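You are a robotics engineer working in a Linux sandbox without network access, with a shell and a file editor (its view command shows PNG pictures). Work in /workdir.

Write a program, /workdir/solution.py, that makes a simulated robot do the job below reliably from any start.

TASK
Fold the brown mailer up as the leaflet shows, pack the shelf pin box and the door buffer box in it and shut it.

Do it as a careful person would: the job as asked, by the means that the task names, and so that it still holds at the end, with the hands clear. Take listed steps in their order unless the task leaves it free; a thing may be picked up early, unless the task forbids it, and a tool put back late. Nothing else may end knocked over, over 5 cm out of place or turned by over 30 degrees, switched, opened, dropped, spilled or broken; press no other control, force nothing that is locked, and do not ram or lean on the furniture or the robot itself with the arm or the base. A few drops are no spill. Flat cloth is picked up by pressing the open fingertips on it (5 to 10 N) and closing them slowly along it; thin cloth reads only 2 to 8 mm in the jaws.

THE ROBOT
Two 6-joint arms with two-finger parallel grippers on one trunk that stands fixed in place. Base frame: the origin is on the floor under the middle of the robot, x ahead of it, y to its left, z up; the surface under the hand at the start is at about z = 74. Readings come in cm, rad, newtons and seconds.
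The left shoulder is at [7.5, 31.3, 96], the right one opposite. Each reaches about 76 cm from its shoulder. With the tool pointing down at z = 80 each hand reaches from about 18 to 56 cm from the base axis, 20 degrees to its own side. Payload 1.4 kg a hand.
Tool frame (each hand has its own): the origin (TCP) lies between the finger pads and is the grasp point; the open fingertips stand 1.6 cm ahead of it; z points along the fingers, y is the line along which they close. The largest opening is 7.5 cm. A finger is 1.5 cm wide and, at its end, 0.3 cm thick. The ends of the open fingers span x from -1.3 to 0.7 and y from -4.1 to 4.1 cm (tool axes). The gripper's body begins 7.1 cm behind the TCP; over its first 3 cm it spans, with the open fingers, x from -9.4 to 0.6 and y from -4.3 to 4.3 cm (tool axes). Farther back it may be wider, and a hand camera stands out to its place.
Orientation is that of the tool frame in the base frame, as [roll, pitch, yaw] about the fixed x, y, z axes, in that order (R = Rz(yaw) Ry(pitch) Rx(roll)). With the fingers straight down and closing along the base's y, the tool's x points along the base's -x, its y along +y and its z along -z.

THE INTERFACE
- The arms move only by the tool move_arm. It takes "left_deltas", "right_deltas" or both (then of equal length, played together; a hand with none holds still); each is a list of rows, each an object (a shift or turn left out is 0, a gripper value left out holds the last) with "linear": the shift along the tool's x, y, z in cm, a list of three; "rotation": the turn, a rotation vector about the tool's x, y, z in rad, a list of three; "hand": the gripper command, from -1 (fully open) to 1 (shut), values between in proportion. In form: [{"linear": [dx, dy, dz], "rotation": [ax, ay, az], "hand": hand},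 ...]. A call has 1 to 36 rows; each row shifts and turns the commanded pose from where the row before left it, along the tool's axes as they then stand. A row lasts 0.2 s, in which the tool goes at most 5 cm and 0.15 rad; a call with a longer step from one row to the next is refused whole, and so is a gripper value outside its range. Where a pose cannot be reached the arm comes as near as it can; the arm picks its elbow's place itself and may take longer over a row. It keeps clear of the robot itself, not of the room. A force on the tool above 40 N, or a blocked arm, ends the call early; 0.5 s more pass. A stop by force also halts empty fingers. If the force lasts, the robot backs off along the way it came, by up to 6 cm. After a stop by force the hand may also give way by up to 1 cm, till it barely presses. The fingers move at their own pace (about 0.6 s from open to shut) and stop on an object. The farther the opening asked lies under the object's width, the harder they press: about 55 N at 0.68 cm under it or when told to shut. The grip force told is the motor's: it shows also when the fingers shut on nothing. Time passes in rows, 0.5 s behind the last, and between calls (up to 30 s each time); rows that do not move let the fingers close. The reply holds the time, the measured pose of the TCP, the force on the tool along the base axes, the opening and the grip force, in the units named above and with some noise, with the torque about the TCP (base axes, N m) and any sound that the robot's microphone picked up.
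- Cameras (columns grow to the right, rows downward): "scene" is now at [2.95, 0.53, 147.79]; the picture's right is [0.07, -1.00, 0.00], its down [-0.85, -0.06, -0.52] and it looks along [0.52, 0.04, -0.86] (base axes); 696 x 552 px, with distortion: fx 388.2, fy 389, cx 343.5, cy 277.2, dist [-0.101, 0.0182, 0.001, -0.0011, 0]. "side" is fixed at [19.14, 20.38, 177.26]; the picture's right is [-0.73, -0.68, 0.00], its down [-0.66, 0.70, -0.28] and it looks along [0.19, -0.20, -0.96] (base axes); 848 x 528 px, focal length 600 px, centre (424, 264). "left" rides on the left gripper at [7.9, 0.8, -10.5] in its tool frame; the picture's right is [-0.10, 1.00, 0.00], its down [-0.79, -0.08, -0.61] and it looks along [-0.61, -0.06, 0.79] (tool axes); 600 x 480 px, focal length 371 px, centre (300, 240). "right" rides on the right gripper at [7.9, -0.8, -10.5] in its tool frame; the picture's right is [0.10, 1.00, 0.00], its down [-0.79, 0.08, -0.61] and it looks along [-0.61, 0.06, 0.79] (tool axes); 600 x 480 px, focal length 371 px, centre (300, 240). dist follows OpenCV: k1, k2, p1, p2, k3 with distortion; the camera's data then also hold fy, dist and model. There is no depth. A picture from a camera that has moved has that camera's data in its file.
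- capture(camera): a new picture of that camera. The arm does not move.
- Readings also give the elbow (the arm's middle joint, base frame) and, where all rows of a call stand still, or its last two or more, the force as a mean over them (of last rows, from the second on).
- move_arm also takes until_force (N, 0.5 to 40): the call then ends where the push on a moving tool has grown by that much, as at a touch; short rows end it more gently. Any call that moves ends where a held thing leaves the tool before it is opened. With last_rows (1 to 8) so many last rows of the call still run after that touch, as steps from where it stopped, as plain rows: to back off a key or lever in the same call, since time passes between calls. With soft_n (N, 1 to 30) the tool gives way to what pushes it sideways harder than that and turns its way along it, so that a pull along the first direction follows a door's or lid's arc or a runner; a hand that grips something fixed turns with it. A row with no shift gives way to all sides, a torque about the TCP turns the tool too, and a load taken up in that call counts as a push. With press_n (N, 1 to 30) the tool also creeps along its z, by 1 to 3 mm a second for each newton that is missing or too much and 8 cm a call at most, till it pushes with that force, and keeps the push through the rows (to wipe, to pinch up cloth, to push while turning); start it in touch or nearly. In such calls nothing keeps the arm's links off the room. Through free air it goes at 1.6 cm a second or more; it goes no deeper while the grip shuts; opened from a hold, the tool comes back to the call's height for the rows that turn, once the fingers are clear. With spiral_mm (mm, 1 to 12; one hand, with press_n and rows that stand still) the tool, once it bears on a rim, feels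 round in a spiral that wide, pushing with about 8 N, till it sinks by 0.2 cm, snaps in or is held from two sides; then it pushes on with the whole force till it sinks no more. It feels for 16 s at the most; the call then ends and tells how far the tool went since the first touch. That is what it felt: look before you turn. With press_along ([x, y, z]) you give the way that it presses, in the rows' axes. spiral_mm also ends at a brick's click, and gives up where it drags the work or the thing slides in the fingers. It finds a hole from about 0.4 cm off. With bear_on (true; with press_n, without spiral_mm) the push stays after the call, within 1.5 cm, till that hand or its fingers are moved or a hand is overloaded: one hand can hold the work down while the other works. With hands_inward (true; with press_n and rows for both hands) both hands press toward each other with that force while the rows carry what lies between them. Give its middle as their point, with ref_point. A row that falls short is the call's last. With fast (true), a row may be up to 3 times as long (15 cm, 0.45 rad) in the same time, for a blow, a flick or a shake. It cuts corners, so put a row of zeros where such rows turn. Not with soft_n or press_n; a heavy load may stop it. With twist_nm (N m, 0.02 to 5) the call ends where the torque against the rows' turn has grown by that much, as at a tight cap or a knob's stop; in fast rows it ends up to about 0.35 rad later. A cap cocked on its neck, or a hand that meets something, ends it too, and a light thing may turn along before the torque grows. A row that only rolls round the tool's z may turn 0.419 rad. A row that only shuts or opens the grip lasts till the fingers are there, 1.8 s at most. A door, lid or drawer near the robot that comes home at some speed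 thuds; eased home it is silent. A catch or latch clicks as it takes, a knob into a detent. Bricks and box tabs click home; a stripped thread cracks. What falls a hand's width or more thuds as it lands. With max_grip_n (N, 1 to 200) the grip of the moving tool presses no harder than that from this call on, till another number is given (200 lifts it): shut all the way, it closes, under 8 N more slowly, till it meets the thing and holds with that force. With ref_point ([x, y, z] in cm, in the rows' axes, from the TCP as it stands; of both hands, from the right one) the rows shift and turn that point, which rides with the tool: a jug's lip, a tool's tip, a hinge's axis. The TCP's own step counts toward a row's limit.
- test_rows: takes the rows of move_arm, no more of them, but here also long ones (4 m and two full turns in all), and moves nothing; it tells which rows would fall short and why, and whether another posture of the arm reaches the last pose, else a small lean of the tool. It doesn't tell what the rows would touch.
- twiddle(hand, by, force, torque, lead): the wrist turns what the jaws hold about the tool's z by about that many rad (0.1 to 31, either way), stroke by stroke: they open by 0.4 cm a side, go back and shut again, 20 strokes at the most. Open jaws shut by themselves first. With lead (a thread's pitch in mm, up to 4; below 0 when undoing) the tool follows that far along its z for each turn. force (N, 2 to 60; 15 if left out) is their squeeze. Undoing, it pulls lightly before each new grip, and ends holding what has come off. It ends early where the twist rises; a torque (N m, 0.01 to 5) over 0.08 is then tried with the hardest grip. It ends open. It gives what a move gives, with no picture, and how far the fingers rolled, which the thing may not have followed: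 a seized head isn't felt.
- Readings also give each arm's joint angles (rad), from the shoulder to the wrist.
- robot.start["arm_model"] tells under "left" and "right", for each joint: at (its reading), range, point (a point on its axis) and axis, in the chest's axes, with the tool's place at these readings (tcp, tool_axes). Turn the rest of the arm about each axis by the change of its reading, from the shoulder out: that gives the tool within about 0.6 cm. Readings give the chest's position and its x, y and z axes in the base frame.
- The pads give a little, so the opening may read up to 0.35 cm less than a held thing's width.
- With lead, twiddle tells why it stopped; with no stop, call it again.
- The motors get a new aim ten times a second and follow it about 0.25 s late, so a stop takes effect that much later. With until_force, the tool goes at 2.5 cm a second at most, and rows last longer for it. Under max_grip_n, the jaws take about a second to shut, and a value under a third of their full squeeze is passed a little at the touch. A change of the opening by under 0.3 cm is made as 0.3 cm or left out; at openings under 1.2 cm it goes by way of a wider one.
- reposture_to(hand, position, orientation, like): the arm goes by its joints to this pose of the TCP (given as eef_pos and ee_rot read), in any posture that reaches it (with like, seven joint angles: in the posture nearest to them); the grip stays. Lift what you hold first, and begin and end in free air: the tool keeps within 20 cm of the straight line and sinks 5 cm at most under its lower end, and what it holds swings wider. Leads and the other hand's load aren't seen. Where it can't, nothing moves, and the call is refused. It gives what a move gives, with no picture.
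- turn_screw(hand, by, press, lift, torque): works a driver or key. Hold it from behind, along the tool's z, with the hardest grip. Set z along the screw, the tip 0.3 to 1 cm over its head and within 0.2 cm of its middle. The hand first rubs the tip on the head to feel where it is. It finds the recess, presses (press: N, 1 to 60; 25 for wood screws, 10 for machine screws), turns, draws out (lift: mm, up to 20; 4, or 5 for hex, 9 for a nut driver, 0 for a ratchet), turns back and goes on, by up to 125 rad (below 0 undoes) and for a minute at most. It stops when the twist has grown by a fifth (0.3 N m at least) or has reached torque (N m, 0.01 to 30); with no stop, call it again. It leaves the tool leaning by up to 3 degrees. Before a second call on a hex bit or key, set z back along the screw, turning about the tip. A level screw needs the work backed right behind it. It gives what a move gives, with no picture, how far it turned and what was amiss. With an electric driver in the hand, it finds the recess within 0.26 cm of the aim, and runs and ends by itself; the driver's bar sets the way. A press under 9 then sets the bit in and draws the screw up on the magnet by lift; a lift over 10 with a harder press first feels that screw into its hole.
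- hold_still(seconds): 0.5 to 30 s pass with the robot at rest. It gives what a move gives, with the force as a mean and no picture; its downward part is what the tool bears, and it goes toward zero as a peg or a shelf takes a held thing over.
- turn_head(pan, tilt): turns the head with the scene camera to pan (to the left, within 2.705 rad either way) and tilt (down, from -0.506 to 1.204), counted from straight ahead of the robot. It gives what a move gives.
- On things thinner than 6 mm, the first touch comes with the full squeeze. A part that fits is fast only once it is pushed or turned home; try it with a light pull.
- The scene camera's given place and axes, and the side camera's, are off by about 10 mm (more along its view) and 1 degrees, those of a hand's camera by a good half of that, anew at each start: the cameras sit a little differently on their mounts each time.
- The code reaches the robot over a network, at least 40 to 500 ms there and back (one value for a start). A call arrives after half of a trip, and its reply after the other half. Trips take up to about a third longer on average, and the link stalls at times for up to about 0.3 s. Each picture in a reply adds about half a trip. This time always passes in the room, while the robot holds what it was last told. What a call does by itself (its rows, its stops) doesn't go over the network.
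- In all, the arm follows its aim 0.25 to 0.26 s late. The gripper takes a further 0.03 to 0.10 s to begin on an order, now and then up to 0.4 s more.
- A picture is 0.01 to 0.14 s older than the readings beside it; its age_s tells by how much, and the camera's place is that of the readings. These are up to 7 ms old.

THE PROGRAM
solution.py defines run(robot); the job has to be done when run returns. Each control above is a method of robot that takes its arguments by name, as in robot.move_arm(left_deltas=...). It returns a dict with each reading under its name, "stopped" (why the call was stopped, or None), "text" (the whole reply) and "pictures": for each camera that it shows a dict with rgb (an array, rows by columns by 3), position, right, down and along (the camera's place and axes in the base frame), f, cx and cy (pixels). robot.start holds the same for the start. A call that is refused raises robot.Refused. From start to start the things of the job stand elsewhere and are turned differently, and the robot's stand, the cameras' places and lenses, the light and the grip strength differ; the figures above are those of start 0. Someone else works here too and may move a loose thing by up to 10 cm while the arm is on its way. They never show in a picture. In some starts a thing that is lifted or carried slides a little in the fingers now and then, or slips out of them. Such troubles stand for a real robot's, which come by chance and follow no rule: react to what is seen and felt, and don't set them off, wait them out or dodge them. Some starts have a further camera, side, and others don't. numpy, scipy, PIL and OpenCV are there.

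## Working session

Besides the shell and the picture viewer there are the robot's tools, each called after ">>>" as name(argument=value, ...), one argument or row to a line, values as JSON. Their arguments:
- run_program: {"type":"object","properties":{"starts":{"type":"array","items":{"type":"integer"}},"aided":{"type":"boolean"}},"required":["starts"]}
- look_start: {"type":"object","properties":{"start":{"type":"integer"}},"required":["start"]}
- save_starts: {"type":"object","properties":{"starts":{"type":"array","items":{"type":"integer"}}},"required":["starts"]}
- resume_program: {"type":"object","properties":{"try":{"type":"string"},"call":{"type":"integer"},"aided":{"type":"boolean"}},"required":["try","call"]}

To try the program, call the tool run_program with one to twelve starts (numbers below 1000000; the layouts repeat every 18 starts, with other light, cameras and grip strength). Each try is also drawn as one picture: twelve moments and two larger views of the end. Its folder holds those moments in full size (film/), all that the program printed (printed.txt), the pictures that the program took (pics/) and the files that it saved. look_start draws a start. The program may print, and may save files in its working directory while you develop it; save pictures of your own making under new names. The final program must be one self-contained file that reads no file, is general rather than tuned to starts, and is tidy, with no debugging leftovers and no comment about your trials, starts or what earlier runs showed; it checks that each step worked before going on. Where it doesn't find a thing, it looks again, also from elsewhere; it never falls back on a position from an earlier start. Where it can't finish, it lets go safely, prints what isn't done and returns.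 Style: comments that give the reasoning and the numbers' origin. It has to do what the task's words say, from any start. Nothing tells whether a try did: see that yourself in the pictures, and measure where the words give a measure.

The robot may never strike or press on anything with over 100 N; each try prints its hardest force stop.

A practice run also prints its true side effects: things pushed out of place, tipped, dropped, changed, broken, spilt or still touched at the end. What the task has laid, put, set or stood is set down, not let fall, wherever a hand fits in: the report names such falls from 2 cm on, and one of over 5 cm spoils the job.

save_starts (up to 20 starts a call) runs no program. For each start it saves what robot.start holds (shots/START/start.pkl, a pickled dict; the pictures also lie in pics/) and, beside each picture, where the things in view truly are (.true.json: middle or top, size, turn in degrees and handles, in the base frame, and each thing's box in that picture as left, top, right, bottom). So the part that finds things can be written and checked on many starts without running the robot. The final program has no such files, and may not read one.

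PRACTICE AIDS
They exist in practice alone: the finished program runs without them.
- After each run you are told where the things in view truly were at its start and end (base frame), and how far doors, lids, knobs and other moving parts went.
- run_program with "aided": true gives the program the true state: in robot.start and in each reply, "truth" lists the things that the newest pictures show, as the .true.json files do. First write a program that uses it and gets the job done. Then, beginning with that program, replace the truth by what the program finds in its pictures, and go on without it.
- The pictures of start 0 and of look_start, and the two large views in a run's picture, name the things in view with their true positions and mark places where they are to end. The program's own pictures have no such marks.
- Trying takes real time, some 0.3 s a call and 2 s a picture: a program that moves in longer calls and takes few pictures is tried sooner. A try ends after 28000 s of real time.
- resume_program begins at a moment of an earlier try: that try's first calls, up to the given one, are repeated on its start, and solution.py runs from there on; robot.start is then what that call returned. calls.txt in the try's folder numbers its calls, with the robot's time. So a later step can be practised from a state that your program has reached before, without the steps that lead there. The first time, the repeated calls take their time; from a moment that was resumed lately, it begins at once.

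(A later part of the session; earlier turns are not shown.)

```bash
cd /workdir; cat src/a_geom.py src/b2_arm.py src/b3_rig.py
```

```text
import cv2
import numpy as np
from scipy.spatial.transform import Rotation

# ---------------------------------------------------------------- geometry
# Lengths are in cm and angles in degrees unless a name says otherwise.

TABLE = 74.0
UP = np.array([0.0, 0.0, 1.0])


def vec(*values):
    return np.array(values, float)


def unit(v):
    return np.asarray(v, float) / np.linalg.norm(v)


def sin(degrees):
    return np.sin(np.radians(degrees))


def cos(degrees):
    return np.cos(np.radians(degrees))


def wrap(degrees, period=360):
    return (degrees + period / 2) % period - period / 2


def exp_rot(w):
    """Rotation matrix of a rotation vector in rad."""
    return cv2.Rodrigues(np.asarray(w, float))[0]


def log_rot(matrix):
    return Rotation.from_matrix(matrix).as_rotvec()


def turn(axis, degrees):
    return exp_rot(unit(axis) * np.radians(degrees))


def axes(z, x):
    """Tool axes with the fingers along z and the camera's side as near to x as may be."""
    z = unit(z)
    x = unit(x - z * np.dot(x, z))
    return np.stack([x, np.cross(z, x), z], 1)


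# ---------------------------------------------------------------- the blank
# Mailer frame: origin on the table under the middle of the base, x to the right,
# y toward the lid. The outline was traced from a rectified picture of the flat blank.

CARD = 0.3
HALF_X, HALF_Y, WALL = 10.8, 6.65, 6.3
EAR_X, EAR = 10.48, 6.15
RIM_X, INNER_X, SIDE_X = 17.1, 17.8, 23.85
LID_Y, TUCK_Y, TUCK = 12.95, 25.95, 5.7
WING_X, WING = 9.65, 5.45


def blank_panels():
    """name -> (parent, point on the crease, crease axis, convex outline); parents come first."""
    def both(half):
        return half + [(-x, y) for x, y in half[::-1]]

    panels = {
        "base": (None, None, None, both([(HALF_X, -HALF_Y), (HALF_X, HALF_Y)])),
        "front": ("base", (0, -HALF_Y), (-1, 0, 0), both([(EAR_X, -LID_Y), (EAR_X, -HALF_Y)])),
        "back": ("base", (0, HALF_Y), (1, 0, 0), both([(EAR_X, HALF_Y), (EAR_X, LID_Y)])),
        "lid": ("back", (0, LID_Y), (1, 0, 0), both([(WING_X, LID_Y), (WING_X, TUCK_Y)])),
        "tuck": ("lid", (0, TUCK_Y), (1, 0, 0),
                 both([(9.27, TUCK_Y), (9.27, 29.8), (9.0, 30.7), (8.3, 31.4), (7.4, TUCK_Y + TUCK)])),
    }
    ear = [(EAR_X, 7.0), (EAR_X + EAR, 7.0), (EAR_X + EAR, 11.1), (14.3, 12.45), (EAR_X, 12.75)]
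    right = {
        "front ear": ("front", EAR_X, [(x, -y) for x, y in ear]),
        "back ear": ("back", EAR_X, ear),
        "outer": ("base", HALF_X, [(HALF_X, -6.7), (RIM_X, -6.7), (RIM_X, 6.7), (HALF_X, 6.7)]),
        "rim": ("outer", RIM_X, [(RIM_X, -6.35), (INNER_X, -6.35), (INNER_X, 6.35), (RIM_X, 6.35)]),
        "inner": ("rim", INNER_X, [(INNER_X, -6.35), (SIDE_X, -6.1), (SIDE_X, 6.1), (INNER_X, 6.35)]),
        "wing": ("lid", WING_X, [(WING_X, 13.15), (10.9, 13.5), (12.2, 14.35), (13.5, 15.8),
                                 (WING_X + WING, 18.5), (WING_X + WING, 23.4), (WING_X, 25.25)]),
    }
    for side, s in (("right", 1), ("left", -1)):
        for name, (parent, x0, outline) in right.items():
            parent = parent if parent in panels else f"{side} {parent}"
            panels[f"{side} {name}"] = (parent, (s * x0, 0), (0, -s, 0), [(s * x, y) for x, y in outline])
    return panels


PANELS = blank_panels()


def placements(shape):
    """name -> (R, t) that takes a point of the flat blank to the base frame.

    shape holds the mailer's x, y and yaw, and the angle of each crease that isn't flat."""
    out = {"base": (turn(UP, shape["yaw"]), vec(shape["x"], shape["y"], TABLE))}
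    for name, (parent, point, axis, _) in PANELS.items():
        if parent:
            rot, shift = out[parent]
            bend, pivot = turn(axis, shape.get(name, 0)), vec(*point, CARD / 2)
            out[name] = (rot @ bend, rot @ (pivot - bend @ pivot) + shift)
    return out


# ---------------------------------------------------------------- the arms

HANDS = ("left", "right")
SIGN = {"left": -1, "right": 1}     # of x in the mailer frame
JOINTS = [0, 1, 3, 4, 5, 6]         # the third of the seven readings is no joint
TIP = vec(0.1, 0, 1.6)              # midway between the fingers' ends, in the tool frame
OPEN = 7.5
# Found by pressing a fingertip on the table: how far each joint stays behind its
# aim, and how far it bends on top of what it reads, in rad for each N cm.
SOFTNESS = 0.01 / vec(300, 360, 350, 20, 16, 10)
FLEX = 0.01 / vec(1500, 1800, 1200, 150, 90, 100)
WEIGHT = vec(0, 0, -10)             # of wrist and gripper, in N


class Arm:
    """One arm's kinematics. Angles called true have the zero errors and the bending added."""

    def __init__(self, model, chest):
        self.rest = vec(*model["at"])[JOINTS]
        self.limits = np.array(model["range"], float)[JOINTS].T
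        self.points = np.array(model["point"], float)[JOINTS] + chest
        self.axes = np.array([unit(a) for a in np.array(model["axis"], float)[JOINTS]])
        u, _, vt = np.linalg.svd(np.array(model["tool_axes"], float).T)
        self.tool = vec(*model["tcp"]) + chest, u @ vt
        self.zero = np.zeros(6)

    def forward(self, angles):
        """The tip's place, the tool's axes, and the Jacobian (tip's shift, then turn)."""
        rot, shift = np.eye(3), np.zeros(3)
        points, spins = np.zeros((6, 3)), np.zeros((6, 3))
        for i in range(6):
            points[i], spins[i] = rot @ self.points[i] + shift, rot @ self.axes[i]
            step = exp_rot(spins[i] * (angles[i] - self.rest[i]))
            rot, shift = step @ rot, step @ (shift - points[i]) + points[i]
        tip = rot @ (self.tool[0] + self.tool[1] @ TIP) + shift
        return tip, rot @ self.tool[1], np.hstack([np.cross(spins, tip - points), spins]).T

    def inverse(self, tip, rot, angles):
        """Angles for a pose, from a guess near them, and by how many cm they miss it."""
        scale = vec(1, 1, 1, 20, 20, 20)
        for _ in range(40):
            at, axes_at, jacobian = self.forward(angles)
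            miss = np.r_[tip - at, cv2.Rodrigues(rot @ axes_at.T)[0].ravel()] * scale
            if np.abs(miss).max() < 0.005:
                break
            jacobian = jacobian * scale[:, None]
            step = np.linalg.solve(jacobian.T @ jacobian + 0.3 * np.eye(6), jacobian.T @ miss)
            angles = np.clip(angles + step * min(1, 0.4 / np.abs(step).max()), *self.limits)
        return angles, np.linalg.norm(miss)

    def facing(self, tip, rot):
        """A guess for inverse: elbow up, turned toward the place, the wrist rolled to suit."""
        out = tip - 25 * rot[:, 2] - self.points[0]
        angles = vec(np.arctan2(out[1], out[0]) * self.axes[0, 2], 0.6, 1.7, 0.8, np.pi / 2, 0)
        _, at, jacobian = self.forward(angles)
        swung = exp_rot(np.cross(at[:, 2], rot[:, 2])) @ at
        roll = np.arctan2(np.cross(swung[:, 0], rot[:, 0]) @ rot[:, 2], swung[:, 0] @ rot[:, 0])
        angles[5] = roll * np.sign(jacobian[3:, 5] @ at[:, 2])
        return np.clip(angles, *self.limits)

    def error(self, angles, zero=None):
        """True angles less read ones, for the unloaded arm."""
        _, rot, jacobian = self.forward(angles)
        torque = jacobian.T @ np.r_[WEIGHT, np.cross(-15.6 * rot[:, 2], WEIGHT)]
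        return (self.zero if zero is None else zero) + FLEX * torque


class Trouble(Exception):
    """A step could not be done."""


class Pose:
    """Where a hand's tip is to be, its axes, its opening, and its push (N) and twist (N cm) there."""

    def __init__(self, tip, rot, gap=0.0, push=(0, 0, 0), twist=(0, 0, 0)):
        self.tip, self.rot, self.gap, self.push, self.twist = vec(*tip), rot, gap, vec(*push), vec(*twist)

    def but(self, **changes):
        return Pose(**{**vars(self), **changes})

    def shifted(self, by):
        return self.but(tip=self.tip + by)

    def toward(self, other, t):
        rot = self.rot @ exp_rot(t * log_rot(self.rot.T @ other.rot))
        return Pose(rot=rot, **{name: value + t * (vars(other)[name] - value)
                                for name, value in vars(self).items() if name != "rot"})

    def rows_to(self, other, step):
        """Rows needed to get there; a turn counts as the way of a point 25 cm out."""
        way = max(np.linalg.norm(other.tip - self.tip), 25 * np.linalg.norm(log_rot(self.rot.T @ other.rot)))
        return max(1, int(np.ceil(max(way / step, np.linalg.norm(other.push - self.push) / 4,
                                      abs(other.gap - self.gap) / (2.5 * step)))))


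class Rig:
    """The robot, moved in true poses."""

    def __init__(self, robot):
        self.robot, self.reading = robot, robot.start
        chest = vec(*robot.start["chest position"])
        self.arms = {h: Arm(robot.start["arm_model"][h], chest) for h in HANDS}
        self.mounts = {name: np.zeros(6) for name in HANDS + ("scene",)}
        self.aim, self.goal, self.guess = {}, {}, {}
        for hand in HANDS:
            self.restart(hand, self.opening(hand))

    def angles(self, hand):
        return vec(*self.reading[hand + "_joint angles"])[JOINTS]

    def opening(self, hand):
        return self.reading[hand + "_finger_gap"]

    def force(self, hand):
        """The force on the tool."""
        return vec(*self.reading[hand + "_wrist_force"])

    def pose(self, hand):
        """Where the hand truly is."""
        arm, angles = self.arms[hand], self.angles(hand)
        # The load is told better by how far the joints lag than by the force reading.
        aimed, _ = arm.inverse(self.aim[hand][0] + self.aim[hand][1] @ TIP, self.aim[hand][1], angles)
        bent = FLEX / SOFTNESS * (angles - aimed)
        return Pose(*arm.forward(angles + arm.error(angles) + bent)[:2], self.opening(hand))

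    def restart(self, hand, gap):
        """After a stop the robot counts its rows from where the hand stands."""
        rot = Rotation.from_euler("xyz", self.reading[hand + "_ee_rot"]).as_matrix()
        self.aim[hand] = vec(*self.reading[hand + "_eef_pos"]), rot
        self.goal[hand] = Pose(*self.aim[hand], gap)
        self.retell(hand)

    def retell(self, hand):
        """Takes the goal from where the hand stands."""
        self.guess[hand] = self.angles(hand) + self.arms[hand].error(self.angles(hand))
        self.goal[hand] = Pose(*self.arms[hand].forward(self.guess[hand])[:2], self.goal[hand].gap)

    def rows(self, hand, poses):
        """The rows for these poses, each with the aim and the angles that it leaves."""
        arm, angles, (place, rot), out = self.arms[hand], self.guess[hand], self.aim[hand], []
        for pose in poses:
            angles, miss = arm.inverse(pose.tip, pose.rot, angles)
            if miss > 1.0:
                raise Trouble(f"the {hand} hand can't reach {np.round(pose.tip, 1)}")
            # A soft joint pushes by being aimed beyond where it can go.
            lead = (SOFTNESS + FLEX) * (arm.forward(angles)[2].T @ np.r_[pose.push, pose.twist])
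            tip, new_rot, _ = arm.forward(np.clip(angles - arm.error(angles) + lead, *arm.limits))
            new_place = tip - new_rot @ TIP
            shift, spin = new_place - place, log_rot(rot.T @ new_rot)
            count = int(max(np.linalg.norm(shift) / 4.9, np.linalg.norm(spin) / 0.148)) + 1
            for _ in range(count):
                row = {"linear": (rot.T @ shift / count).tolist(), "rotation": (spin / count).tolist(),
                       "hand": float(np.clip(1 - 2 * pose.gap / OPEN, -1, 1))}
                place, rot = place + shift / count, rot @ exp_rot(spin / count)
                out.append((row, (place, rot), angles, pose))
        return out

    def play(self, tracks, **options):
        """Plays a pose a row. Returns False if the robot ended it early."""
        rows = {hand: self.rows(hand, poses) for hand, poses in tracks.items()}
        length = max(map(len, rows.values()))
        for hand, steps in rows.items():
            steps += [({"hand": steps[-1][0]["hand"]},) + steps[-1][1:]] * (length - len(steps))
        for first in range(0, length, 36):
            part = {hand: steps[first:first + 36] for hand, steps in rows.items()}
            self.reading = self.robot.move_arm(
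                **{hand + "_deltas": [step[0] for step in steps] for hand, steps in part.items()}, **options)
            whole = True
            for hand, steps in part.items():
                _, self.aim[hand], self.guess[hand], self.goal[hand] = steps[-1]
                if self.reading["stopped"] or hand + " hand out of reach" in self.reading["text"]:
                    self.restart(hand, self.goal[hand].gap)
                    whole = False
            if not whole:
                return False
        return True

    def move(self, hand, *poses, **options):
        return self.move_together({hand: poses}, **options)

    def move_together(self, ways, step=2.5, **options):
        """Each hand goes through its poses in straight lines, in time with the other, step cm a row."""
        tracks, last = {hand: [] for hand in ways}, dict(self.goal)
        for poses in zip(*ways.values()):
            count = max(last[hand].rows_to(pose, step) for hand, pose in zip(ways, poses))
            for hand, pose in zip(ways, poses):
                tracks[hand] += [last[hand].toward(pose, (k + 1) / count) for k in range(count)]
                last[hand] = pose
        return self.play(tracks, **options)

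    def joint_track(self, hand, pose):
        """Poses on the way that turns each joint evenly, which no joint's end can cut off."""
        arm, begin, first = self.arms[hand], self.guess[hand], self.goal[hand]
        end, miss = arm.inverse(pose.tip, pose.rot, arm.facing(pose.tip, pose.rot))
        if miss > 1.0:
            raise Trouble(f"the {hand} hand can't reach {np.round(pose.tip, 1)}")
        count = int(max(np.linalg.norm(pose.tip - first.tip) / 3.5, np.linalg.norm(end - begin) / 0.13)) + 1
        return [Pose(*arm.forward(begin + (end - begin) * k / count)[:2], pose.gap) for k in range(1, count + 1)]

    def travel(self, **poses):
        """Free moves of one hand or both."""
        return self.play({hand: self.joint_track(hand, pose) for hand, pose in poses.items()})

    def wait(self, seconds):
        self.reading = self.robot.hold_still(seconds=seconds)

    def look(self, camera):
        """A picture, with its camera where it truly is."""
        view = View(self.robot.capture(camera=camera)["pictures"][camera])
        if camera in HANDS:
            view.angles = self.angles(camera)
            tip, rot, _ = self.arms[camera].forward(view.angles)
            view.mount = rot.T @ (view.position - tip), rot.T @ view.axes
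            view.given = self.hand_camera(camera, view, self.arms[camera].zero, np.zeros(6))
            grey = cv2.GaussianBlur(view.rgb.mean(2), (0, 0), 2)
            fingers = grey < 0.42 * np.percentile(grey, 85)
            view.hidden = cv2.dilate(fingers.astype(np.uint8), np.ones((5, 5)))
        else:
            view.given = view.position, view.axes
        view.position, view.axes = nudged(view.given, self.mounts[camera])
        self.hide_robot(view, camera)
        return view

    def hand_camera(self, hand, view, zero, mount):
        arm = self.arms[hand]
        tip, rot, _ = arm.forward(view.angles + arm.error(view.angles, zero))
        return nudged((tip + rot @ view.mount[0], rot @ view.mount[1]), mount)

    def hide_robot(self, view, camera):
        """Marks what the trunk's deck and the arms cover in the head's picture."""
        if camera != "scene":
            return
        deck = np.array([(x, y, 89.3) for x in (0, 16.8) for y in (-42, 42)])
        fill_hull(view.hidden, view.project(deck))
        ball = np.array([unit(v) for v in np.mgrid[-1:2, -1:2, -1:2].reshape(3, -1).T if v.any()])
        for hand in HANDS:
            pose, elbow = self.pose(hand), vec(*self.reading[hand + "_elbow"])
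            palm, wrist = (pose.tip + pose.rot @ vec(-4.5, 0, -back) for back in (11, 27))
            shoulder = self.arms[hand].points[0] * [1, 1, 0] + vec(0, 0, 96)
            links = [(shoulder, 6, elbow, 6.5), (elbow, 8, wrist, 7.5), (wrist, 6.5, palm, 7.5),
                     (palm, 7.5, pose.tip, 1 + pose.gap / 2), (palm, 4, pose.tip + pose.rot @ vec(8.5, 0, -12.5), 2.5)]
            for a, size_a, b, size_b in links:
                fill_hull(view.hidden, view.project(np.vstack([a + size_a * ball, b + size_b * ball])))
```

```bash
cd /workdir; cat src/b1_vision.py src/b4_find.py
```

```text
# ---------------------------------------------------------------- seeing

class View:
    """A picture with its camera, and how much each pixel looks like brown card."""

    def __init__(self, picture):
        self.rgb = picture["rgb"].astype(np.float32)
        self.position = vec(*picture["position"])
        given = np.array([picture["right"], picture["down"], picture["along"]], float).T
        u, _, vt = np.linalg.svd(given)
        self.axes = u @ vt
        self.focal = vec(picture["f"], picture.get("fy", picture["f"]))
        self.centre = vec(picture["cx"], picture["cy"])
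        self.dist = picture.get("dist", [0] * 5)
        self.slack = 12 if self.position[2] > 135 else 60       # pixels that an outline may be off
        self.hidden = np.zeros(self.rgb.shape[:2], np.uint8)
        smooth = cv2.GaussianBlur(self.rgb, (0, 0), 0.8)
        # Red against blue, relative to the brightness, so that shadows drop out.
        self.warmth = (smooth[..., 0] - smooth[..., 2]) / (smooth.sum(2) + 20)

    def project(self, points, camera=None):
        position, rot = camera or (self.position, self.axes)
        d = (points - position) @ rot
        x, y = (d[..., i] / np.maximum(d[..., 2], 1) for i in (0, 1))
        k1, k2, p1, p2, k3 = self.dist
        r2 = np.minimum(x * x + y * y, 2)
        gain = 1 + k1 * r2 + k2 * r2 ** 2 + k3 * r2 ** 3
        bent = [x * gain + 2 * p1 * x * y + p2 * (r2 + 2 * x * x), y * gain + p1 * (r2 + 2 * y * y) + 2 * p2 * x * y]
        return np.stack(bent, -1) * self.focal + self.centre


def sample(image, uv, outside=0):
    uv = uv.astype(np.float32)
    return cv2.remap(image, uv[..., 0], uv[..., 1], cv2.INTER_LINEAR, borderValue=outside)


def fill_hull(mask, uv, value=1):
    hull = cv2.convexHull(np.round(np.clip(uv, -5000, 5000) * 16).astype(np.int32))
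    cv2.fillConvexPoly(mask, hull, value, shift=4)


def slab(name):
    """A panel's corners on both faces of the flat card."""
    return np.array([(x, y, z) for z in (0, CARD) for x, y in PANELS[name][3]])


def edge_points(name, spacing=0.6):
    """Points along a panel's edges, on both faces, each with a second one a little farther along."""
    corners = np.array(PANELS[name][3])
    pairs = []
    for a, b in zip(corners, np.roll(corners, -1, 0)):
        count = max(1, round(np.linalg.norm(b - a) / spacing))
        for t in (np.arange(count) + 0.5) / count:
            p = a + (b - a) * t
            pairs += [[(*p, z), (*(p + 0.1 * unit(b - a)), z)] for z in (0, CARD)]
    return np.array(pairs)


SLABS = {name: slab(name) for name in PANELS}
EDGES = {name: edge_points(name) for name in PANELS}


def mailer_edges(shape):
    placed = placements(shape)
    return np.concatenate([EDGES[name] @ rot.T + shift for name, (rot, shift) in placed.items()])


def match_outline(view, camera, shape, reach):
    """Pairs the outline of the mailer, as modelled, with the nearest step from card to table.

    Returns the model points' indices, the pixels found, the normals there, and the
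    number of points that should have been in sight."""
    mask = np.zeros(view.warmth.shape, np.uint8)
    middles = []
    for name, (rot, shift) in placements(shape).items():
        corners = SLABS[name] @ rot.T + shift
        fill_hull(mask, view.project(corners, camera))
        middles += [corners.mean(0)] * len(EDGES[name])
    points = mailer_edges(shape)
    uv = view.project(points, camera)
    along, uv = uv[:, 1] - uv[:, 0], uv[:, 0]
    normal = along[:, ::-1] * [1, -1] / (np.linalg.norm(along, axis=1, keepdims=True) + 1e-9)
    normal *= np.sign(np.sum(normal * (uv - view.project(np.array(middles), camera)), 1))[:, None]
    outside = uv[:, None] + normal[:, None] * vec(1.6, 3.5)[:, None]
    free = (sample(mask, outside, 1) == 0).all(1) & (sample(view.hidden, outside, 1) == 0).all(1)
    index = np.flatnonzero(free & ((points[:, 0] - camera[0]) @ camera[1][:, 2] > 3))
    if not len(index):
        return index, np.zeros((0, 2)), np.zeros((0, 2)), 0
    steps = np.arange(-reach - 3, reach + 3.1, 0.5)
    rays = uv[index, None] + normal[index, None] * steps[:, None]
    sideways = normal[index, None, ::-1] * [1, -1]
    # The weakest of three parallel rays counts, which drops edges that run another way.
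    profiles = [sample(view.warmth, rays + k * sideways) for k in (-3, 0, 3)]
    drop = np.min([p[:, :-8] - p[:, 8:] for p in profiles], 0)
    blocked = sample(view.hidden, rays, 1) > 0
    drop[blocked[:, :-8] | blocked[:, 8:]] = 0
    best = np.argmax(drop * (1 - 0.4 * np.abs(steps[4:-4]) / reach), 1)
    rows = np.arange(len(index))
    window = np.clip(best[:, None] + np.arange(-4, 5), 0, drop.shape[1] - 1)
    weight = np.maximum(drop[rows[:, None], window], 0) ** 2 + 1e-12
    offset = (weight * steps[4:-4][window]).sum(1) / weight.sum(1)
    good = drop[rows, best] > 0.04
    found = uv[index] + normal[index] * offset[:, None]
    return index[good], found[good], normal[index][good], len(index)


def fit_outline(views, model, spread, reaches, extra=lambda p: np.zeros(0)):
    """Least squares on outlines. model(p) gives the mailer's shape and each view's camera.

    spread is the standard deviation that p has about zero beforehand; extra(p) gives further
    misses in pixels. Returns p and, for each view, the share of the outline in sight that
    lies where the fit puts it."""
    p = np.zeros(len(spread))
    for reach in reaches:
        shape, cameras = model(p)
        matches = [match_outline(v, c, shape, min(reach, v.slack)) for v, c in zip(views, cameras)]

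        def misses(q):
            shape, cameras = model(q)
            points = mailer_edges(shape)[:, 0]
            return [np.sum((v.project(points[index], c) - found) * normal, 1)
                    for v, c, (index, found, normal, _) in zip(views, cameras, matches)] + [extra(q)]

        miss = np.concatenate(misses(p))
        slope = np.stack([(np.concatenate(misses(p + d)) - miss) * 100 for d in np.diag(spread) / 100], 1)
        step = np.zeros(len(p))
        for _ in range(8):
            # Neighbouring points err together, so each counts as if 3 px uncertain.
            weight = 1 / (1 + ((miss + slope @ step) / max(reach / 4, 0.8)) ** 2) ** 2 / 9
            weight[len(weight) - len(extra(p)):] = 1
            normal = slope.T * weight
            step = -np.linalg.solve(normal @ slope + np.eye(len(p)), normal @ miss + p / spread)
        p = p + step * spread
    return p, [np.sum(np.abs(m) < 1.5) / max(match[3], 1) for m, match in zip(misses(p), matches)]


def nudged(camera, p):
    """A camera or tool pose, shifted by p[:3] and turned by p[3:] (rad) along its own axes."""
    return camera[0] + camera[1] @ p[:3], camera[1] @ exp_rot(p[3:6])


# ---------------------------------------------------------------- finding the blank, and calibrating on it

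CELL = 0.5
GRID = np.stack(np.meshgrid(np.arange(-10, 105, CELL), np.arange(-75, 75, CELL), [TABLE], indexing="ij"), -1)[:, :, 0]
DOWN = axes(-UP, vec(-1, 0, 0))
# The corner of each open fingertip that stands highest in the hand's picture, from the tip.
FINGER_ENDS = np.array([(0.63, -3.96, -0.05), (0.63, 3.96, -0.05)])


def card_map(view):
    """The picture laid on the table: 1 for brown, -1 for grey, 0 where it is not in sight."""
    uv = view.project(GRID)
    warmth, seen = sample(view.warmth, uv), sample(view.hidden, uv, 1) == 0
    near = seen & (np.abs(GRID[..., 0] - 45) < 18) & (np.abs(GRID[..., 1]) < 40)
    grey = np.percentile(warmth[near], 25)
    return np.clip((warmth - grey - 0.06) / 0.03, -1, 1).astype(np.float32) * seen


def search_mailer(view, shape, yaws, within):
    """The place and yaw where the mailer's shadow, as cast from the camera, best covers brown.

    Grey has to lie round it, which rules out the fence and the floor."""
    brown, best = card_map(view), (-np.inf, shape)
    for yaw in yaws:
        shadow = np.zeros(brown.shape, np.uint8)
        for name, (rot, shift) in placements({**shape, "yaw": yaw}).items():
            rays = SLABS[name] @ rot.T + shift - view.position
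            on_table = view.position + rays * ((TABLE - view.position[2]) / rays[:, 2:])
            fill_hull(shadow, ((on_table - GRID[0, 0])[:, 1::-1]) / CELL)
        ring = cv2.dilate(shadow, np.ones((9, 9))) - shadow
        left, top, width, height = cv2.boundingRect(ring)
        template = (shadow - 1.5 * ring).astype(np.float32)[top:top + height, left:left + width]
        score = cv2.matchTemplate(brown, template, cv2.TM_CCORR)
        rows, columns = np.indices(score.shape)
        score[np.hypot(rows - top, columns - left) * CELL > within] = -np.inf
        row, column = np.unravel_index(np.argmax(score), score.shape)
        if score[row, column] > best[0]:
            moved = {"x": shape["x"] + (row - top) * CELL, "y": shape["y"] + (column - left) * CELL, "yaw": yaw}
            best = score[row, column], {**shape, **moved}
    return best[1]


def changed(shape, names, by):
    return {**shape, **{name: shape.get(name, 0) + d for name, d in zip(names, by)}}


def refine_mailer(views, shape, loose=None, reaches=(10, 6, 4, 3, 3)):
    """Fits the mailer's place, and the creases named in loose (name -> how unsure, degrees)."""
    spread = {"x": 2, "y": 2, "yaw": 5, **(loose or {})}
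    cameras = [(v.position, v.axes) for v in views]
    p, shares = fit_outline(views, lambda q: (changed(shape, spread, q), cameras), vec(*spread.values()), reaches)
    return changed(shape, spread, p), min(shares)


def finger_ends(views):
    """Pixels of the open fingertips, or None. The fingers stay dark while their background changes."""
    light = np.max([cv2.GaussianBlur(v.rgb.mean(2), (0, 0), 0.7) / np.percentile(v.rgb.mean(2), 85) for v in views], 0)
    expected = views[0].project(FINGER_ENDS, views[0].mount)
    found = []
    for u, v in np.round(expected).astype(int):
        patch = light[v - 45:v + 45, u - 45:u + 45]
        count, labels, stats, _ = cv2.connectedComponentsWithStats((patch < 0.72 * np.percentile(patch, 75)).astype(np.uint8))
        if count < 2:
            return None
        rows, columns = np.nonzero(labels == 1 + np.argmax(stats[1:, cv2.CC_STAT_AREA]))
        found.append((columns[rows < rows.min() + 4].mean() + u - 45, rows.min() + v - 45))
    off = np.array(found) - expected
    return np.array(found) if np.abs(off).max() < 43 and abs(off[0, 1] - off[1, 1]) < 6 else None


def viewing_poses(rig, hand, target):
    """Poses from which the hand's camera sees the target, with the wrist bent another way in each."""
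    foot = rig.arms[hand].points[0] * [1, 1, 0]
    out = unit((target - foot) * [1, 1, 0])
    across = np.cross(UP, out) * SIGN[hand]
    for lean, sideways, roll, height in ((0.1, 0, 0, 16), (0.3, 0.5, 60, 12), (0.25, -0.3, -50, 13), (0.6, 0.1, 10, 8)):
        rot = axes(lean * out + sideways * across - UP, turn(UP, roll * SIGN[hand]) @ -out)
        sight = rot @ unit(vec(-7.4, 0, 12.1))      # from the camera past the tip
        offset = (target + sight * height / sight[2] - foot) * [1, 1, 0]
        tip = foot + unit(offset) * min(np.linalg.norm(offset), 42 + 15 * lean) + (TABLE + height) * UP
        tip[0] = max(tip[0], 28 + 12 * lean)
        yield Pose(tip, rot, OPEN)


def calibrate(rig, scene, hand_views, shape):
    """Finds the joints' zero errors and the cameras' true places from pictures of the flat blank.

    Returns the blank's place in the frame that all of them then agree on, and how well each picture fits."""
    place = ("x", "y", "yaw")
    views = [scene] + [v for hand in HANDS for v in hand_views[hand]]
    ends = {hand: finger_ends(hand_views[hand]) for hand in HANDS}

    def arm_part(p, hand):
        return np.split(p[9 + 12 * HANDS.index(hand):][:12], 2)

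    def model(p):
        cameras = [nudged(scene.given, p[3:9])]
        for hand in HANDS:
            cameras += [rig.hand_camera(hand, v, *arm_part(p, hand)) for v in hand_views[hand]]
        return changed(shape, place, p), cameras

    def tip_misses(p):
        misses = [hand_views[h][0].project(FINGER_ENDS, nudged(hand_views[h][0].mount, arm_part(p, h)[1])) - ends[h]
                  for h in HANDS if ends[h] is not None]
        return np.ravel(misses)

    # The errors to be expected, as the robot's description gives them.
    spread = np.r_[3, 3, 5, [1] * 3, [0.018] * 3, np.tile(np.r_[[0.04] * 6, [0.5] * 3, [0.01] * 3], 2)]
    p, shares = fit_outline(views, model, spread, (60, 45, 30, 20, 12, 8, 5, 4), tip_misses)
    rig.mounts["scene"] = p[3:9]
    for hand in HANDS:
        rig.arms[hand].zero, rig.mounts[hand] = arm_part(p, hand)
        rig.retell(hand)
    return changed(shape, place, p), shares
```

```bash
cd /workdir; cat src/c1_moves.py exp/devlib.py exp/g4.py mk.sh dry.py
```

```text
# ---------------------------------------------------------------- handling card

ALONG_X, ALONG_Y = vec(1, 0, 0), vec(0, 1, 0)
OTHER = {"left": "right", "right": "left"}
PARKED = {hand: Pose((22, -46 * SIGN[hand], 100), DOWN, OPEN) for hand in HANDS}
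TABLE_FRICTION = 0.55
FINGER = 0.3        # thickness at the end
STANDING = {hand: axes(vec(0.1, 0.2 * SIGN[hand], -1), vec(0, -SIGN[hand], 0)) for hand in HANDS}


class Job:
    """The robot and the mailer as last seen. Points and directions are in the mailer frame."""

    def __init__(self, rig, shape):
        self.rig, self.shape = rig, shape

    def pose(self, tip, fingers, camera, gap=0.0, push=(0, 0, 0), twist=(0, 0, 0), panel="base", **creases):
        """A hand's pose, given on a panel; creases are angles that differ from those seen."""
        rot, shift = placements({**self.shape, **creases})[panel]
        return Pose(rot @ tip + shift, rot @ axes(vec(*fingers), vec(*camera)), gap, rot @ push, rot @ twist)

    def tip(self, hand):
        rot, shift = placements(self.shape)["base"]
        return rot.T @ (self.rig.pose(hand).tip - shift)

    def park(self):
        self.rig.travel(**PARKED)

    def look(self, within=4, **loose):
        view = self.rig.look("scene")
        shape = search_mailer(view, self.shape, self.shape["yaw"] + np.arange(-12, 13, 4), within)
        self.shape, share = refine_mailer([view], shape, loose)
        return share

    def press(self, poses, force):
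        """Sets fingertips down from above. Returns how much higher than thought each met something."""
        self.rig.travel(**{hand: pose.shifted(9 * UP) for hand, pose in poses.items()})
        self.rig.move_together({hand: [pose.shifted(1.2 * UP)] for hand, pose in poses.items()})
        self.rig.move_together({hand: [pose, pose.but(push=-force * UP)] for hand, pose in poses.items()}, step=0.4)
        return {hand: self.rig.pose(hand).tip[2] - pose.tip[2] for hand, pose in poses.items()}

    def lift_off(self, *hands):
        """Eases the push and rises."""
        eased = {hand: self.rig.goal[hand].but(push=(0, 0, 0), twist=(0, 0, 0)) for hand in hands}
        self.rig.move_together({hand: [pose, pose.shifted(UP), pose.shifted(9 * UP)] for hand, pose in eased.items()})

    def drag(self, spots, path, force=9):
        """A fingertip of each hand, on its spot of the card, takes the mailer through the places of path."""
        tips = {hand: [self.pose(spot, -UP, ALONG_X, **place).tip for place in path] for hand, spot in spots.items()}
        higher = self.press({hand: Pose(way[0], STANDING[hand]) for hand, way in tips.items()}, force)
        ways = {}
        for hand, way in tips.items():
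            way = np.array(way) + higher[hand] * UP
            onward = [TABLE_FRICTION * d / (np.linalg.norm(d) + 1e-6) for d in np.gradient(way, axis=0)]
            ways[hand] = [Pose(tip, STANDING[hand], push=force * (d - UP)) for tip, d in zip(way, onward)]
            ways[hand].append(Pose(way[-1], STANDING[hand], push=-force * UP))
        self.rig.move_together(ways, step=0.8)
        self.lift_off(*spots)
        self.shape.update(path[-1])

    def pinch_up(self, hand, crease, out, length, side, tilt=0, top=45, squeeze=14, press=24, bend=6):
        """Raises a flat panel with one hand; out leads from its crease to its edge, side along the crease."""
        inset = (OPEN - length) / 2
        pivot = vec(*crease, CARD) - out * (inset + FINGER)

        def rolled(lean, width, gap, down, up):
            across = out * cos(lean) + UP * sin(lean)
            normal = UP * cos(lean) - out * sin(lean)
            lever = across * (width / 2 + FINGER)
            return self.pose(pivot + lever, -normal * cos(tilt) - side * sin(tilt), side, gap,
                             normal * up - UP * down, np.cross(lever, normal * up + UP * down))

        level = -np.degrees(CARD / OPEN)
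        pivot[2] += self.press({hand: rolled(level, OPEN, OPEN, 0, 0)}, 10)[hand]
        st(self,hand,'down %.2f'%pivot[2])
        self.rig.move(hand, rolled(level, OPEN, OPEN, press, -4))
        self.rig.move(hand, *[rolled(level, OPEN - inset, 0, press, -4)] * 6, max_grip_n=squeeze)
        st(self,hand,'shut')
        width = self.rig.opening(hand)
        if width > length - 0.5:
            for a in DEV_A:
                self.rig.move(hand, rolled(min(a,top), width, 0, press, bend), step=0.7); st(self,hand,'lean %d'%a)
                if self.rig.opening(hand) < length - 1: break
        raised = self.rig.opening(hand) > length - 1
        free = self.rig.goal[hand].but(gap=OPEN, push=(0, 0, 0), twist=(0, 0, 0))
        self.rig.move(hand, free.shifted(0.5 * UP), rolled(5, OPEN, OPEN, 0, 0).shifted(6 * UP), max_grip_n=200)
        return raised
DEV_A=(0,5,12,25,45)

# ---- development only
import pickle, builtins, time
np.set_printoptions(precision=2, suppress=True, linewidth=170)
LOG=open('log.txt','w',buffering=1)
def print(*a,**k): builtins.print(*a,**k,file=LOG)
TRUTH={}
SHORT={'front wall':'front','back wall':'back','tuck flap':'tuck','outer wall':'outer','wall top':'rim','inner wall':'inner','lid wing':'wing'}
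class Spy:
    def __init__(s,r): s.r=r; s.start=r.start; s.n=0; s.note(r.start)
    def note(s,rep):
        for t in rep.get('truth',[]) or []:
            n=t['name'].replace('brown mailer ','')
            for a,b in SHORT.items(): n=n.replace(a,b)
            TRUTH[n]=t
        extra=[l for l in rep['text'].split('\n') if not l.startswith(('clock','left_','right_','chest','head pan','left joints','right joints','truth','stops so far'))]
        if extra and 'left_eef_pos' in rep and s.n: print('   TEXT',s.n,extra)
        return rep
    def __getattr__(s,k):
        def f(**kw):
            s.n+=1; return s.note(getattr(s.r,k)(**kw))
        return f
def tshape():
    m=TRUTH['brown mailer']
    return dict(x=m['centre'][0],y=m['centre'][1],yaw=m['yaw'],**{k:v['now'] for k,v in TRUTH.items() if 'now' in v})
def fmt(s):
    return '%.1f %.1f %.1f '%(s['x'],s['y'],s['yaw'])+' '.join('%s=%.0f'%(''.join(w[0] for w in k.split()) if ' ' in k else k,s[k]) for k in PANELS if abs(s.get(k,0))>1.5)
def tr():
    if 'brown mailer' not in TRUTH: return ''
    m=TRUTH['brown mailer']
    return 'T '+fmt(tshape())+(' tilt%s z%.1f'%(m['tilt'],m['centre'][2]) if m.get('tilt',0)>1 else '')
JOB=[None]; STATES={}
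def keep(rig,**kw):
    job=JOB[0]
    STATES[rig.robot.n]=pickle.dumps(dict(zero={h:rig.arms[h].zero for h in HANDS},mounts=rig.mounts,aim=rig.aim,guess=rig.guess,
        goal={h:vars(g) for h,g in rig.goal.items()},job={k:v for k,v in vars(job).items() if k!='rig'} if job else {},truth=TRUTH))
    pickle.dump(STATES,open('state.pkl','wb'))
_play=Rig.play
def _kept(rig,*a,**k):
    r=_play(rig,*a,**k); keep(rig); return r
Rig.play=_kept
def st(job,h,tag=''):
    rig=job.rig; R,c=placements(job.shape)['base']; keep(rig)
    print('#%d'%rig.robot.n,tag,h[0],np.round(job.tip(h),1),'e',np.round(R.T@(rig.pose(h).tip-rig.goal[h].tip),1),'F',np.round(R.T@rig.force(h)).astype(int),'g%.2f'%rig.opening(h),tr())
def parked(hand): return Pose((22,-46*SIGN[hand],100),DOWN,OPEN)
def begin(robot):
    rig=Rig(Spy(robot))
    rig.travel(**{h:parked(h) for h in HANDS})
    rig.robot.turn_head(pan=0,tilt=1.0)
    scene=rig.look('scene')
    shape=search_mailer(scene,dict(x=42,y=0,yaw=0),np.arange(-180,180,5),45)
    shape,q=refine_mailer([scene],shape)
    R,c=placements(shape)['base']; views={}
    for h in HANDS:
        views[h]=[]
        for p in viewing_poses(rig,h,c+R@vec(0,4,0)):
            rig.travel(**{h:p}); views[h].append(rig.look(h))
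        rig.travel(**{h:parked(h)})
    shape,q=calibrate(rig,scene,views,shape); print(fmt(shape),np.array(q),tr())
    job=JOB[0]=Job(rig,shape); rig.look('scene'); rig.wait(.5); keep(rig); print('#%d'%rig.robot.n)
    return job
def resume(robot):
    """job as it stood at call RESUME_CALL of an earlier try"""
    d=pickle.loads(RESUME_STATE); TRUTH.update(d['truth'])
    rig=Rig(Spy(robot)); rig.robot.n=RESUME_CALL
    for h in HANDS: rig.arms[h].zero=d['zero'][h]
    rig.mounts=d['mounts']; rig.aim=d['aim']; rig.guess=d['guess']; rig.goal={h:Pose(**g) for h,g in d['goal'].items()}
    job=JOB[0]=Job(rig,None); vars(job).update(d['job'])
    return job
def jt(rig,h):
    a=rig.arms[h]; q=rig.angles(h); qc,_=a.inverse(rig.aim[h][0]+rig.aim[h][1]@TIP,rig.aim[h][1],q)
    tip,R,Jm=a.forward(q); F=rig.force(h)
    tau=Jm.T@np.r_[F,vec(*rig.reading[h+'_wrist_torque'])*100+np.cross(-R@TIP,F)]/100
    return 'F%s dq%s tau%s raw%s'%(np.round(F).astype(int),np.round(np.degrees(q-qc),1),np.round(tau,1),np.round(a.forward(q+a.error(q))[0]-vec(0,0,74),2))
DEV_N=33
def run(robot):
    job=resume(robot); rig=job.rig; h='right'
    def wp(tb,tl,w,be,Mw=0,Ml=0,Mg=None,gap=0):
        p=job.pose(vec(12.9,20.5,.15),(-cos(be),sin(be),0),(0,-1,0),gap,panel='right wing',back=tb,lid=tl,**{'right wing':w})
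        R,c=placements(job.shape)['base']; P=R.T@(p.tip-c)
        arms=np.array([P[1:]-(HALF_Y,0),P[1:]-(HALF_Y+WALL*cos(tb),WALL*sin(tb))])[:,::-1]*[-1,1]
        A=np.c_[arms,[10,10]]  # least effort: 10 Ncm of twist count as 1 N
        u=np.linalg.lstsq(A,vec(Mw,Ml),rcond=None)[0]
        return p.but(push=R@vec(0,*u[:2]),twist=R@vec(u[2]*10,0,0))
    def go(q,**kw):
        p=wp(*q); rig.move(h,p,step=1,**kw); R=placements(job.shape)['base'][0]
        st(job,h,str(q)+str(np.round(R.T@p.push)[1:])+'%.0f'%(R.T@p.twist)[0])
    for q in ((15,5,45,-5,40,20),(45,6,40,-15,42,20),(85,6,30,-22,42,20),(50,3,35,-25,5,0)): go(q,max_grip_n=20)
    for q in ((48,-10,35,-25,0,-35),(52,-28,35,-25,5,-40),(75,-38,25,-28,30,-40),(100,-48,15,-33,42,-40),(135,-70,10,-42,45,-40),(168,-98,10,-50,60,-40)): go(q,max_grip_n=200)
    for q in ((140,-80,10,-42,25,-25),(95,-48,15,-33,0,0)): go(q)
    p=wp(*q,gap=4); rig.move(h,p); rig.move(h,p.shifted(-p.rot[:,2]*5)); st(job,h,'free')
    rig.look('scene'); rig.wait(1); st(job,h)
#!/bin/bash
# dev build: src + dev helpers + experiment file [run number, call to resume from]
cd /workdir; cat src/*.py exp/devlib.py "$1" > solution.py
if [ -n "$2" ]; then python3 - "$2" "$3" >> solution.py <<'X'
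import sys,glob,pickle
d=sorted(glob.glob('/workdir/runs/%03d_*'%int(sys.argv[1])))
d=[x for x in d if len(sys.argv[1].split())==1][-1] if len(d)==1 else [x for x in d if x.endswith('start'+__import__('os').environ['S'])][0]
S=pickle.load(open(d+'/state.pkl','rb')); n=int(sys.argv[2])
print('RESUME_CALL=%d\nRESUME_STATE=%r'%(n,S[n])); print(d,file=sys.stderr)
X
fi
python3 -m py_compile solution.py
"""dry run of solution.py: no physics, reports IK margins and clearances per call"""
import pickle,sys,os,numpy as np
src=open('/workdir/solution.py').read(); os.makedirs('/tmp/dry',exist_ok=True); os.chdir('/tmp/dry')
G={}; exec(compile(src,'solution.py','exec'),G)
sys.path.insert(0,'/workdir'); import chk
ST=chk.ST; Rig,Job,Pose,HANDS=G['Rig'],G['Job'],G['Pose'],G['HANDS']
VERB=len(sys.argv)>1
class Fake:
    start=ST
    def __getattr__(s,k): return lambda **kw: {**ST,'truth':[],'stopped':None}
cache={}
def pts(p):
    g=round(p.gap*2)/2
    if g not in cache: cache[g]=chk.tool_points(g)
    P,L=cache[g]; return P@p.rot.T+p.tip,L
N=[0]
def play(rig,tracks,**kw):
    rows={h:rig.rows(h,p) for h,p in tracks.items()}; n=max(map(len,rows.values())); N[0]+=n+3
    worst={}
    def note(k,v,w=''):
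        if k not in worst or v<worst[k][0]: worst[k]=(v,w)
    for i in list(range(0,n,2))+[n-1]:
        now={h:(rows[h][min(i,len(rows[h])-1)][3] if h in rows else rig.goal[h]) for h in HANDS}; W={h:pts(now[h]) for h in HANDS}
        for h in rows:
            q=rows[h][min(i,len(rows[h])-1)][2]; a=rig.arms[h]; m=np.degrees(np.minimum(q-a.limits[0],a.limits[1]-q)); note('marg',m.min(),h[0]+'j%d'%(m.argmin()+1))
            P,L=W[h]; far=(L!='tip')&(L!='finger'); note('tab',P[far,2].min()-74,h[0]+L[far][P[far,2].argmin()])
            note('plat',np.linalg.norm(np.maximum(np.c_[P[:,0]-16.5,np.abs(P[:,1])-42,P[:,2]-89.5],0),axis=1).min(),h[0])
            job=G['JOB'][0]
            if job is not None and job.shape:
                D=chk.panel_dist(P[far],job.shape); d,nm,l=min((d.min(),k,L[far][d.argmin()]) for k,d in D.items()); note('card',d,h[0]+l+'/'+nm)
        note('hands',np.linalg.norm(W['left'][0][::2,None]-W['right'][0][None,::2],axis=2).min())
    for h,r in rows.items(): _,rig.aim[h],rig.guess[h],rig.goal[h]=r[-1]
    lim=dict(marg=6,tab=1.5,plat=3,card=1,hands=4); bad=[f'{k} {v:.1f} {w}' for k,(v,w) in worst.items() if v<lim[k] or VERB]
    if bad:
        f=sys._getframe(1); ch=[]
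        while f and f.f_code.co_name!='<module>':
            if f.f_code.co_name not in('move','move_together','travel'): ch.append('%s:%d'%(f.f_code.co_name,f.f_lineno))
            f=f.f_back
        print('<'.join(ch[:3]),'n=%d'%n,' | '.join(bad))
    return True
Rig.play=play; Rig.pose=lambda s,h:s.goal[h]; Rig.look=lambda s,c:None; Rig.opening=lambda s,h:max(getattr(s,'goal',{}).get(h,Pose((0,0,0),0)).gap,.22)
Job.look=lambda s,*a,**k:1.0; G['st']=lambda *a,**k:None; G['keep']=lambda *a,**k:None
if 'dry_hook' in G: G['dry_hook']()
G['run'](Fake()); print('dry ok, about %d s'%(N[0]*.2))
```

```bash
cd /workdir; ls runs | tail -20; cat exp/g5.py exp/g6.py exp/g7.py; cat t12.py; cat chk.py; cat last.sh; cat mont.py; ls start0/pics
```

```text
016_start11
016_start5
017_start13
018_start4
019_start4
020_start4
021_start4
022_start4
023_start4
024_start4
025_start4
026_start4
027_start4
028_start4
029_start4
030_start4
031_start4
032_start4
033_start4
034_start4
DEV_A=(14,45)
def run(robot):
    job=resume(robot); rig=job.rig; h='right'
    for sq,pr in ((22,30),(30,32),(30,32)):
        ok=job.pinch_up(h,(6,-HALF_Y),-ALONG_Y,WALL,ALONG_X,tilt=0,squeeze=sq,press=pr); st(job,h,str(ok))
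        if ok: break
        job.park(); job.look(back=5,lid=5)
def run(robot):
    job=resume(robot); rig=job.rig; h='right'
    for g in HANDS: st(job,g,'pressed'); print(jt(rig,g))
    rig.look('scene'); rig.look('right')
    for k in range(5):
        rig.move_together({g:[rig.goal[g].but(push=(5,0,-9)).shifted(vec(1,0,0))] for g in HANDS},step=.5)
        for g in HANDS: st(job,g,'k')
DEV_A=(0,4,8,11,14,17,20,23)
_st=st
def st(job,h,tag=''):
    _st(job,h,tag); job.rig.look(h); p=job.rig.pose(h); R=placements(job.shape)['base'][0]
    print('    z',R.T@p.rot[:,2],'outer',job.tip(h)+R.T@p.rot[:,1]*np.sign((R.T@p.rot[:,1])[0])*p.gap/2,TRUTH['right back ear']['now'])
def run(robot):
    job=resume(robot); rig=job.rig
    job.pinch_up('right',(EAR_X,9.3),ALONG_X,EAR,-ALONG_Y,tilt=5,squeeze=7,press=16,bend=2)
from chk import *
def P(shape,panel,tip,f,c,gap=0,**a):
    R,t=placements({**shape,**a})[panel]; return Pose(R@vec(*tip)+t,R@axes(vec(*f),vec(*c)),gap),{**shape,**a}
def marg(h,p):
    a=ARMS[h]; q,miss=a.inverse(p.tip,p.rot,a.facing(p.tip,p.rot)); m=np.degrees(np.minimum(q-a.limits[0],a.limits[1]-q))
    W,L=world(p); far=(L!='tip')&(L!='finger')
    plat=np.linalg.norm(np.maximum(np.c_[W[:,0]-16.5,np.abs(W[:,1])-42,W[:,2]-89.5],0),axis=1).min()
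    return '%s%d:%2.0f t%.0f p%.0f'%('X' if miss>.2 else 'j',m.argmin()+1,m.min(),W[far,2].min()-74,plat)
if __name__=='__main__':
  for yaw in (-105,-115):
   for be in (-12,-22):
    for cx in (25,33):
        S=dict(x=cx,y=0,yaw=yaw); o=[]
        for tb,tl,w in ((0,0,38),(45,6,38),(85,6,30),(50,-28,35),(100,-48,25),(135,-65,20),(165,-82,20)):
            o.append(marg('right',P(S,'right wing',(12.5,20,.15),(-cos(be),sin(be),0),(0,-1,0),back=tb,lid=tl,**{'right wing':w})[0]))
        print(yaw,be,cx,' | '.join(o))
  for yaw in (-90,-100):
   for be in (-12,-22):
    for w in (30,55):
        S=dict(x=39,y=0,yaw=yaw); p,_=P(S,'right wing',(12.5,20,.15),(-cos(be),sin(be),0),(0,-1,0),back=86,lid=-38,**{'right wing':w}); R,t=placements(S)['base']; c=R@vec(0,-HALF_Y,0)+t; o=[]
        for a in (0,20,40,60):
            T=turn(R[:,0],a); o.append(marg('right',Pose(c+T@(p.tip-c),T@p.rot)))
        o.append(marg('right',p.shifted(-p.rot[:,2]*5)))
        print('B',yaw,be,w,' | '.join(o))
from dev import *
ST=pickle.load(open('/workdir/shots/0/start.pkl','rb'))
ARMS={h:Arm(ST['arm_model'][h],vec(0,0,95.98)) for h in HANDS}
def tool_points(gap):
    P=[];L=[]
    for s in (-1,1):
        for b in np.arange(0,8.8,.5):
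            t=np.interp(b,[0,3.1,4.9,7.6,8.8],[.3,.8,1.5,2.7,2.7])
            for x in np.linspace(.6,-.6-.93*min(b,7.6),2+int(b)):
                for y in (0,t): P.append((x,s*(gap/2+y),-b));L.append('tip' if b<2.6 else 'finger')
    for x in np.linspace(-9.5,.5,6):
        for y in np.linspace(-4.8,4.8,6):
            for z in (-8.7,-11.7): P.append((x,y,z));L.append('body')
    for z in np.arange(-13,-29,-2.5):
        for a in range(0,360,45): P.append((-4.5+4*cos(a),4*sin(a),z));L.append('wrist')
    for t in np.linspace(0,1,5):
        for y in (-1.8,1.8):
            for z in (-10.8,-13.5): P.append((t*9.4,y,z));L.append('cam')
    return np.array(P),np.array(L)
def panel_dist(P,shape):
    out={}
    for n,(R,t) in placements(shape).items():
        Q=(P-t)@R; poly=np.array(PANELS[n][3],float); c=poly.mean(0); d=np.full(len(P),-1e9)
        for a,b in zip(poly,np.roll(poly,-1,0)):
            m=unit([(b-a)[1],-(b-a)[0]]); m*=np.sign(m@(a-c)); d=np.maximum(d,(Q[:,:2]-a)@m)
        out[n]=np.hypot(np.maximum(d,0),np.maximum(np.abs(Q[:,2]-.15)-.15,0))
    return out
def world(p):
    P,L=tool_points(p.gap); return P@p.rot.T+p.tip,L
def check(hand,p,shape=None,other=None,tag='',skip=(),quiet=False):
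    a=ARMS[hand]; q,miss=a.inverse(p.tip,p.rot,a.facing(p.tip,p.rot))
    m=np.degrees(np.minimum(q-a.limits[0],a.limits[1]-q)); P,L=world(p); far=L!='tip'
    plat=np.linalg.norm(np.maximum(np.c_[P[:,0]-16.5,np.abs(P[:,1])-42,P[:,2]-89.5],0),axis=1).min()
    s='%s miss%.1f q%s marg j%d:%.0f tab %.1f plat %.1f'%(tag,miss,np.round(np.degrees(q)).astype(int),np.argmin(m)+1,m.min(),P[far,2].min()-74,plat)
    if shape:
        D=panel_dist(P[far],shape); w=sorted((d.min(),n,L[far][d.argmin()]) for n,d in D.items() if n not in skip)[:2]
        s+=' | '+', '.join('%s/%s %.1f'%(n,l,d) for d,n,l in w)
    if other is not None:
        O,_=world(other); s+=' | hands %.1f'%np.linalg.norm(P[:,None]-O[None],axis=2).min()
    if not quiet: print(s)
    return miss,m.min()
#!/bin/bash
ls -d /workdir/runs/* | sort | tail -1
import cv2,sys,numpy as np
def mont(files,out,cols=3,w=None):
    ims=[cv2.imread(f) if isinstance(f,str) else f for f in files]
    if w: ims=[cv2.resize(i,(w,int(i.shape[0]*w/i.shape[1])),interpolation=cv2.INTER_AREA) for i in ims]
    H=max(i.shape[0] for i in ims);W=max(i.shape[1] for i in ims)
    rows=(len(ims)+cols-1)//cols
    M=np.zeros((rows*H,cols*W,3),np.uint8)
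    for k,i in enumerate(ims):
        M[k//cols*H:k//cols*H+i.shape[0],k%cols*W:k%cols*W+i.shape[1]]=i
    cv2.imwrite(out,M)
if __name__=='__main__':
    mont(sys.argv[4:],sys.argv[1],int(sys.argv[2]),int(sys.argv[3]))
000_left.json
000_left.png
000_right.json
000_right.png
000_scene.json
000_scene.png
000_side.json
000_side.png
```

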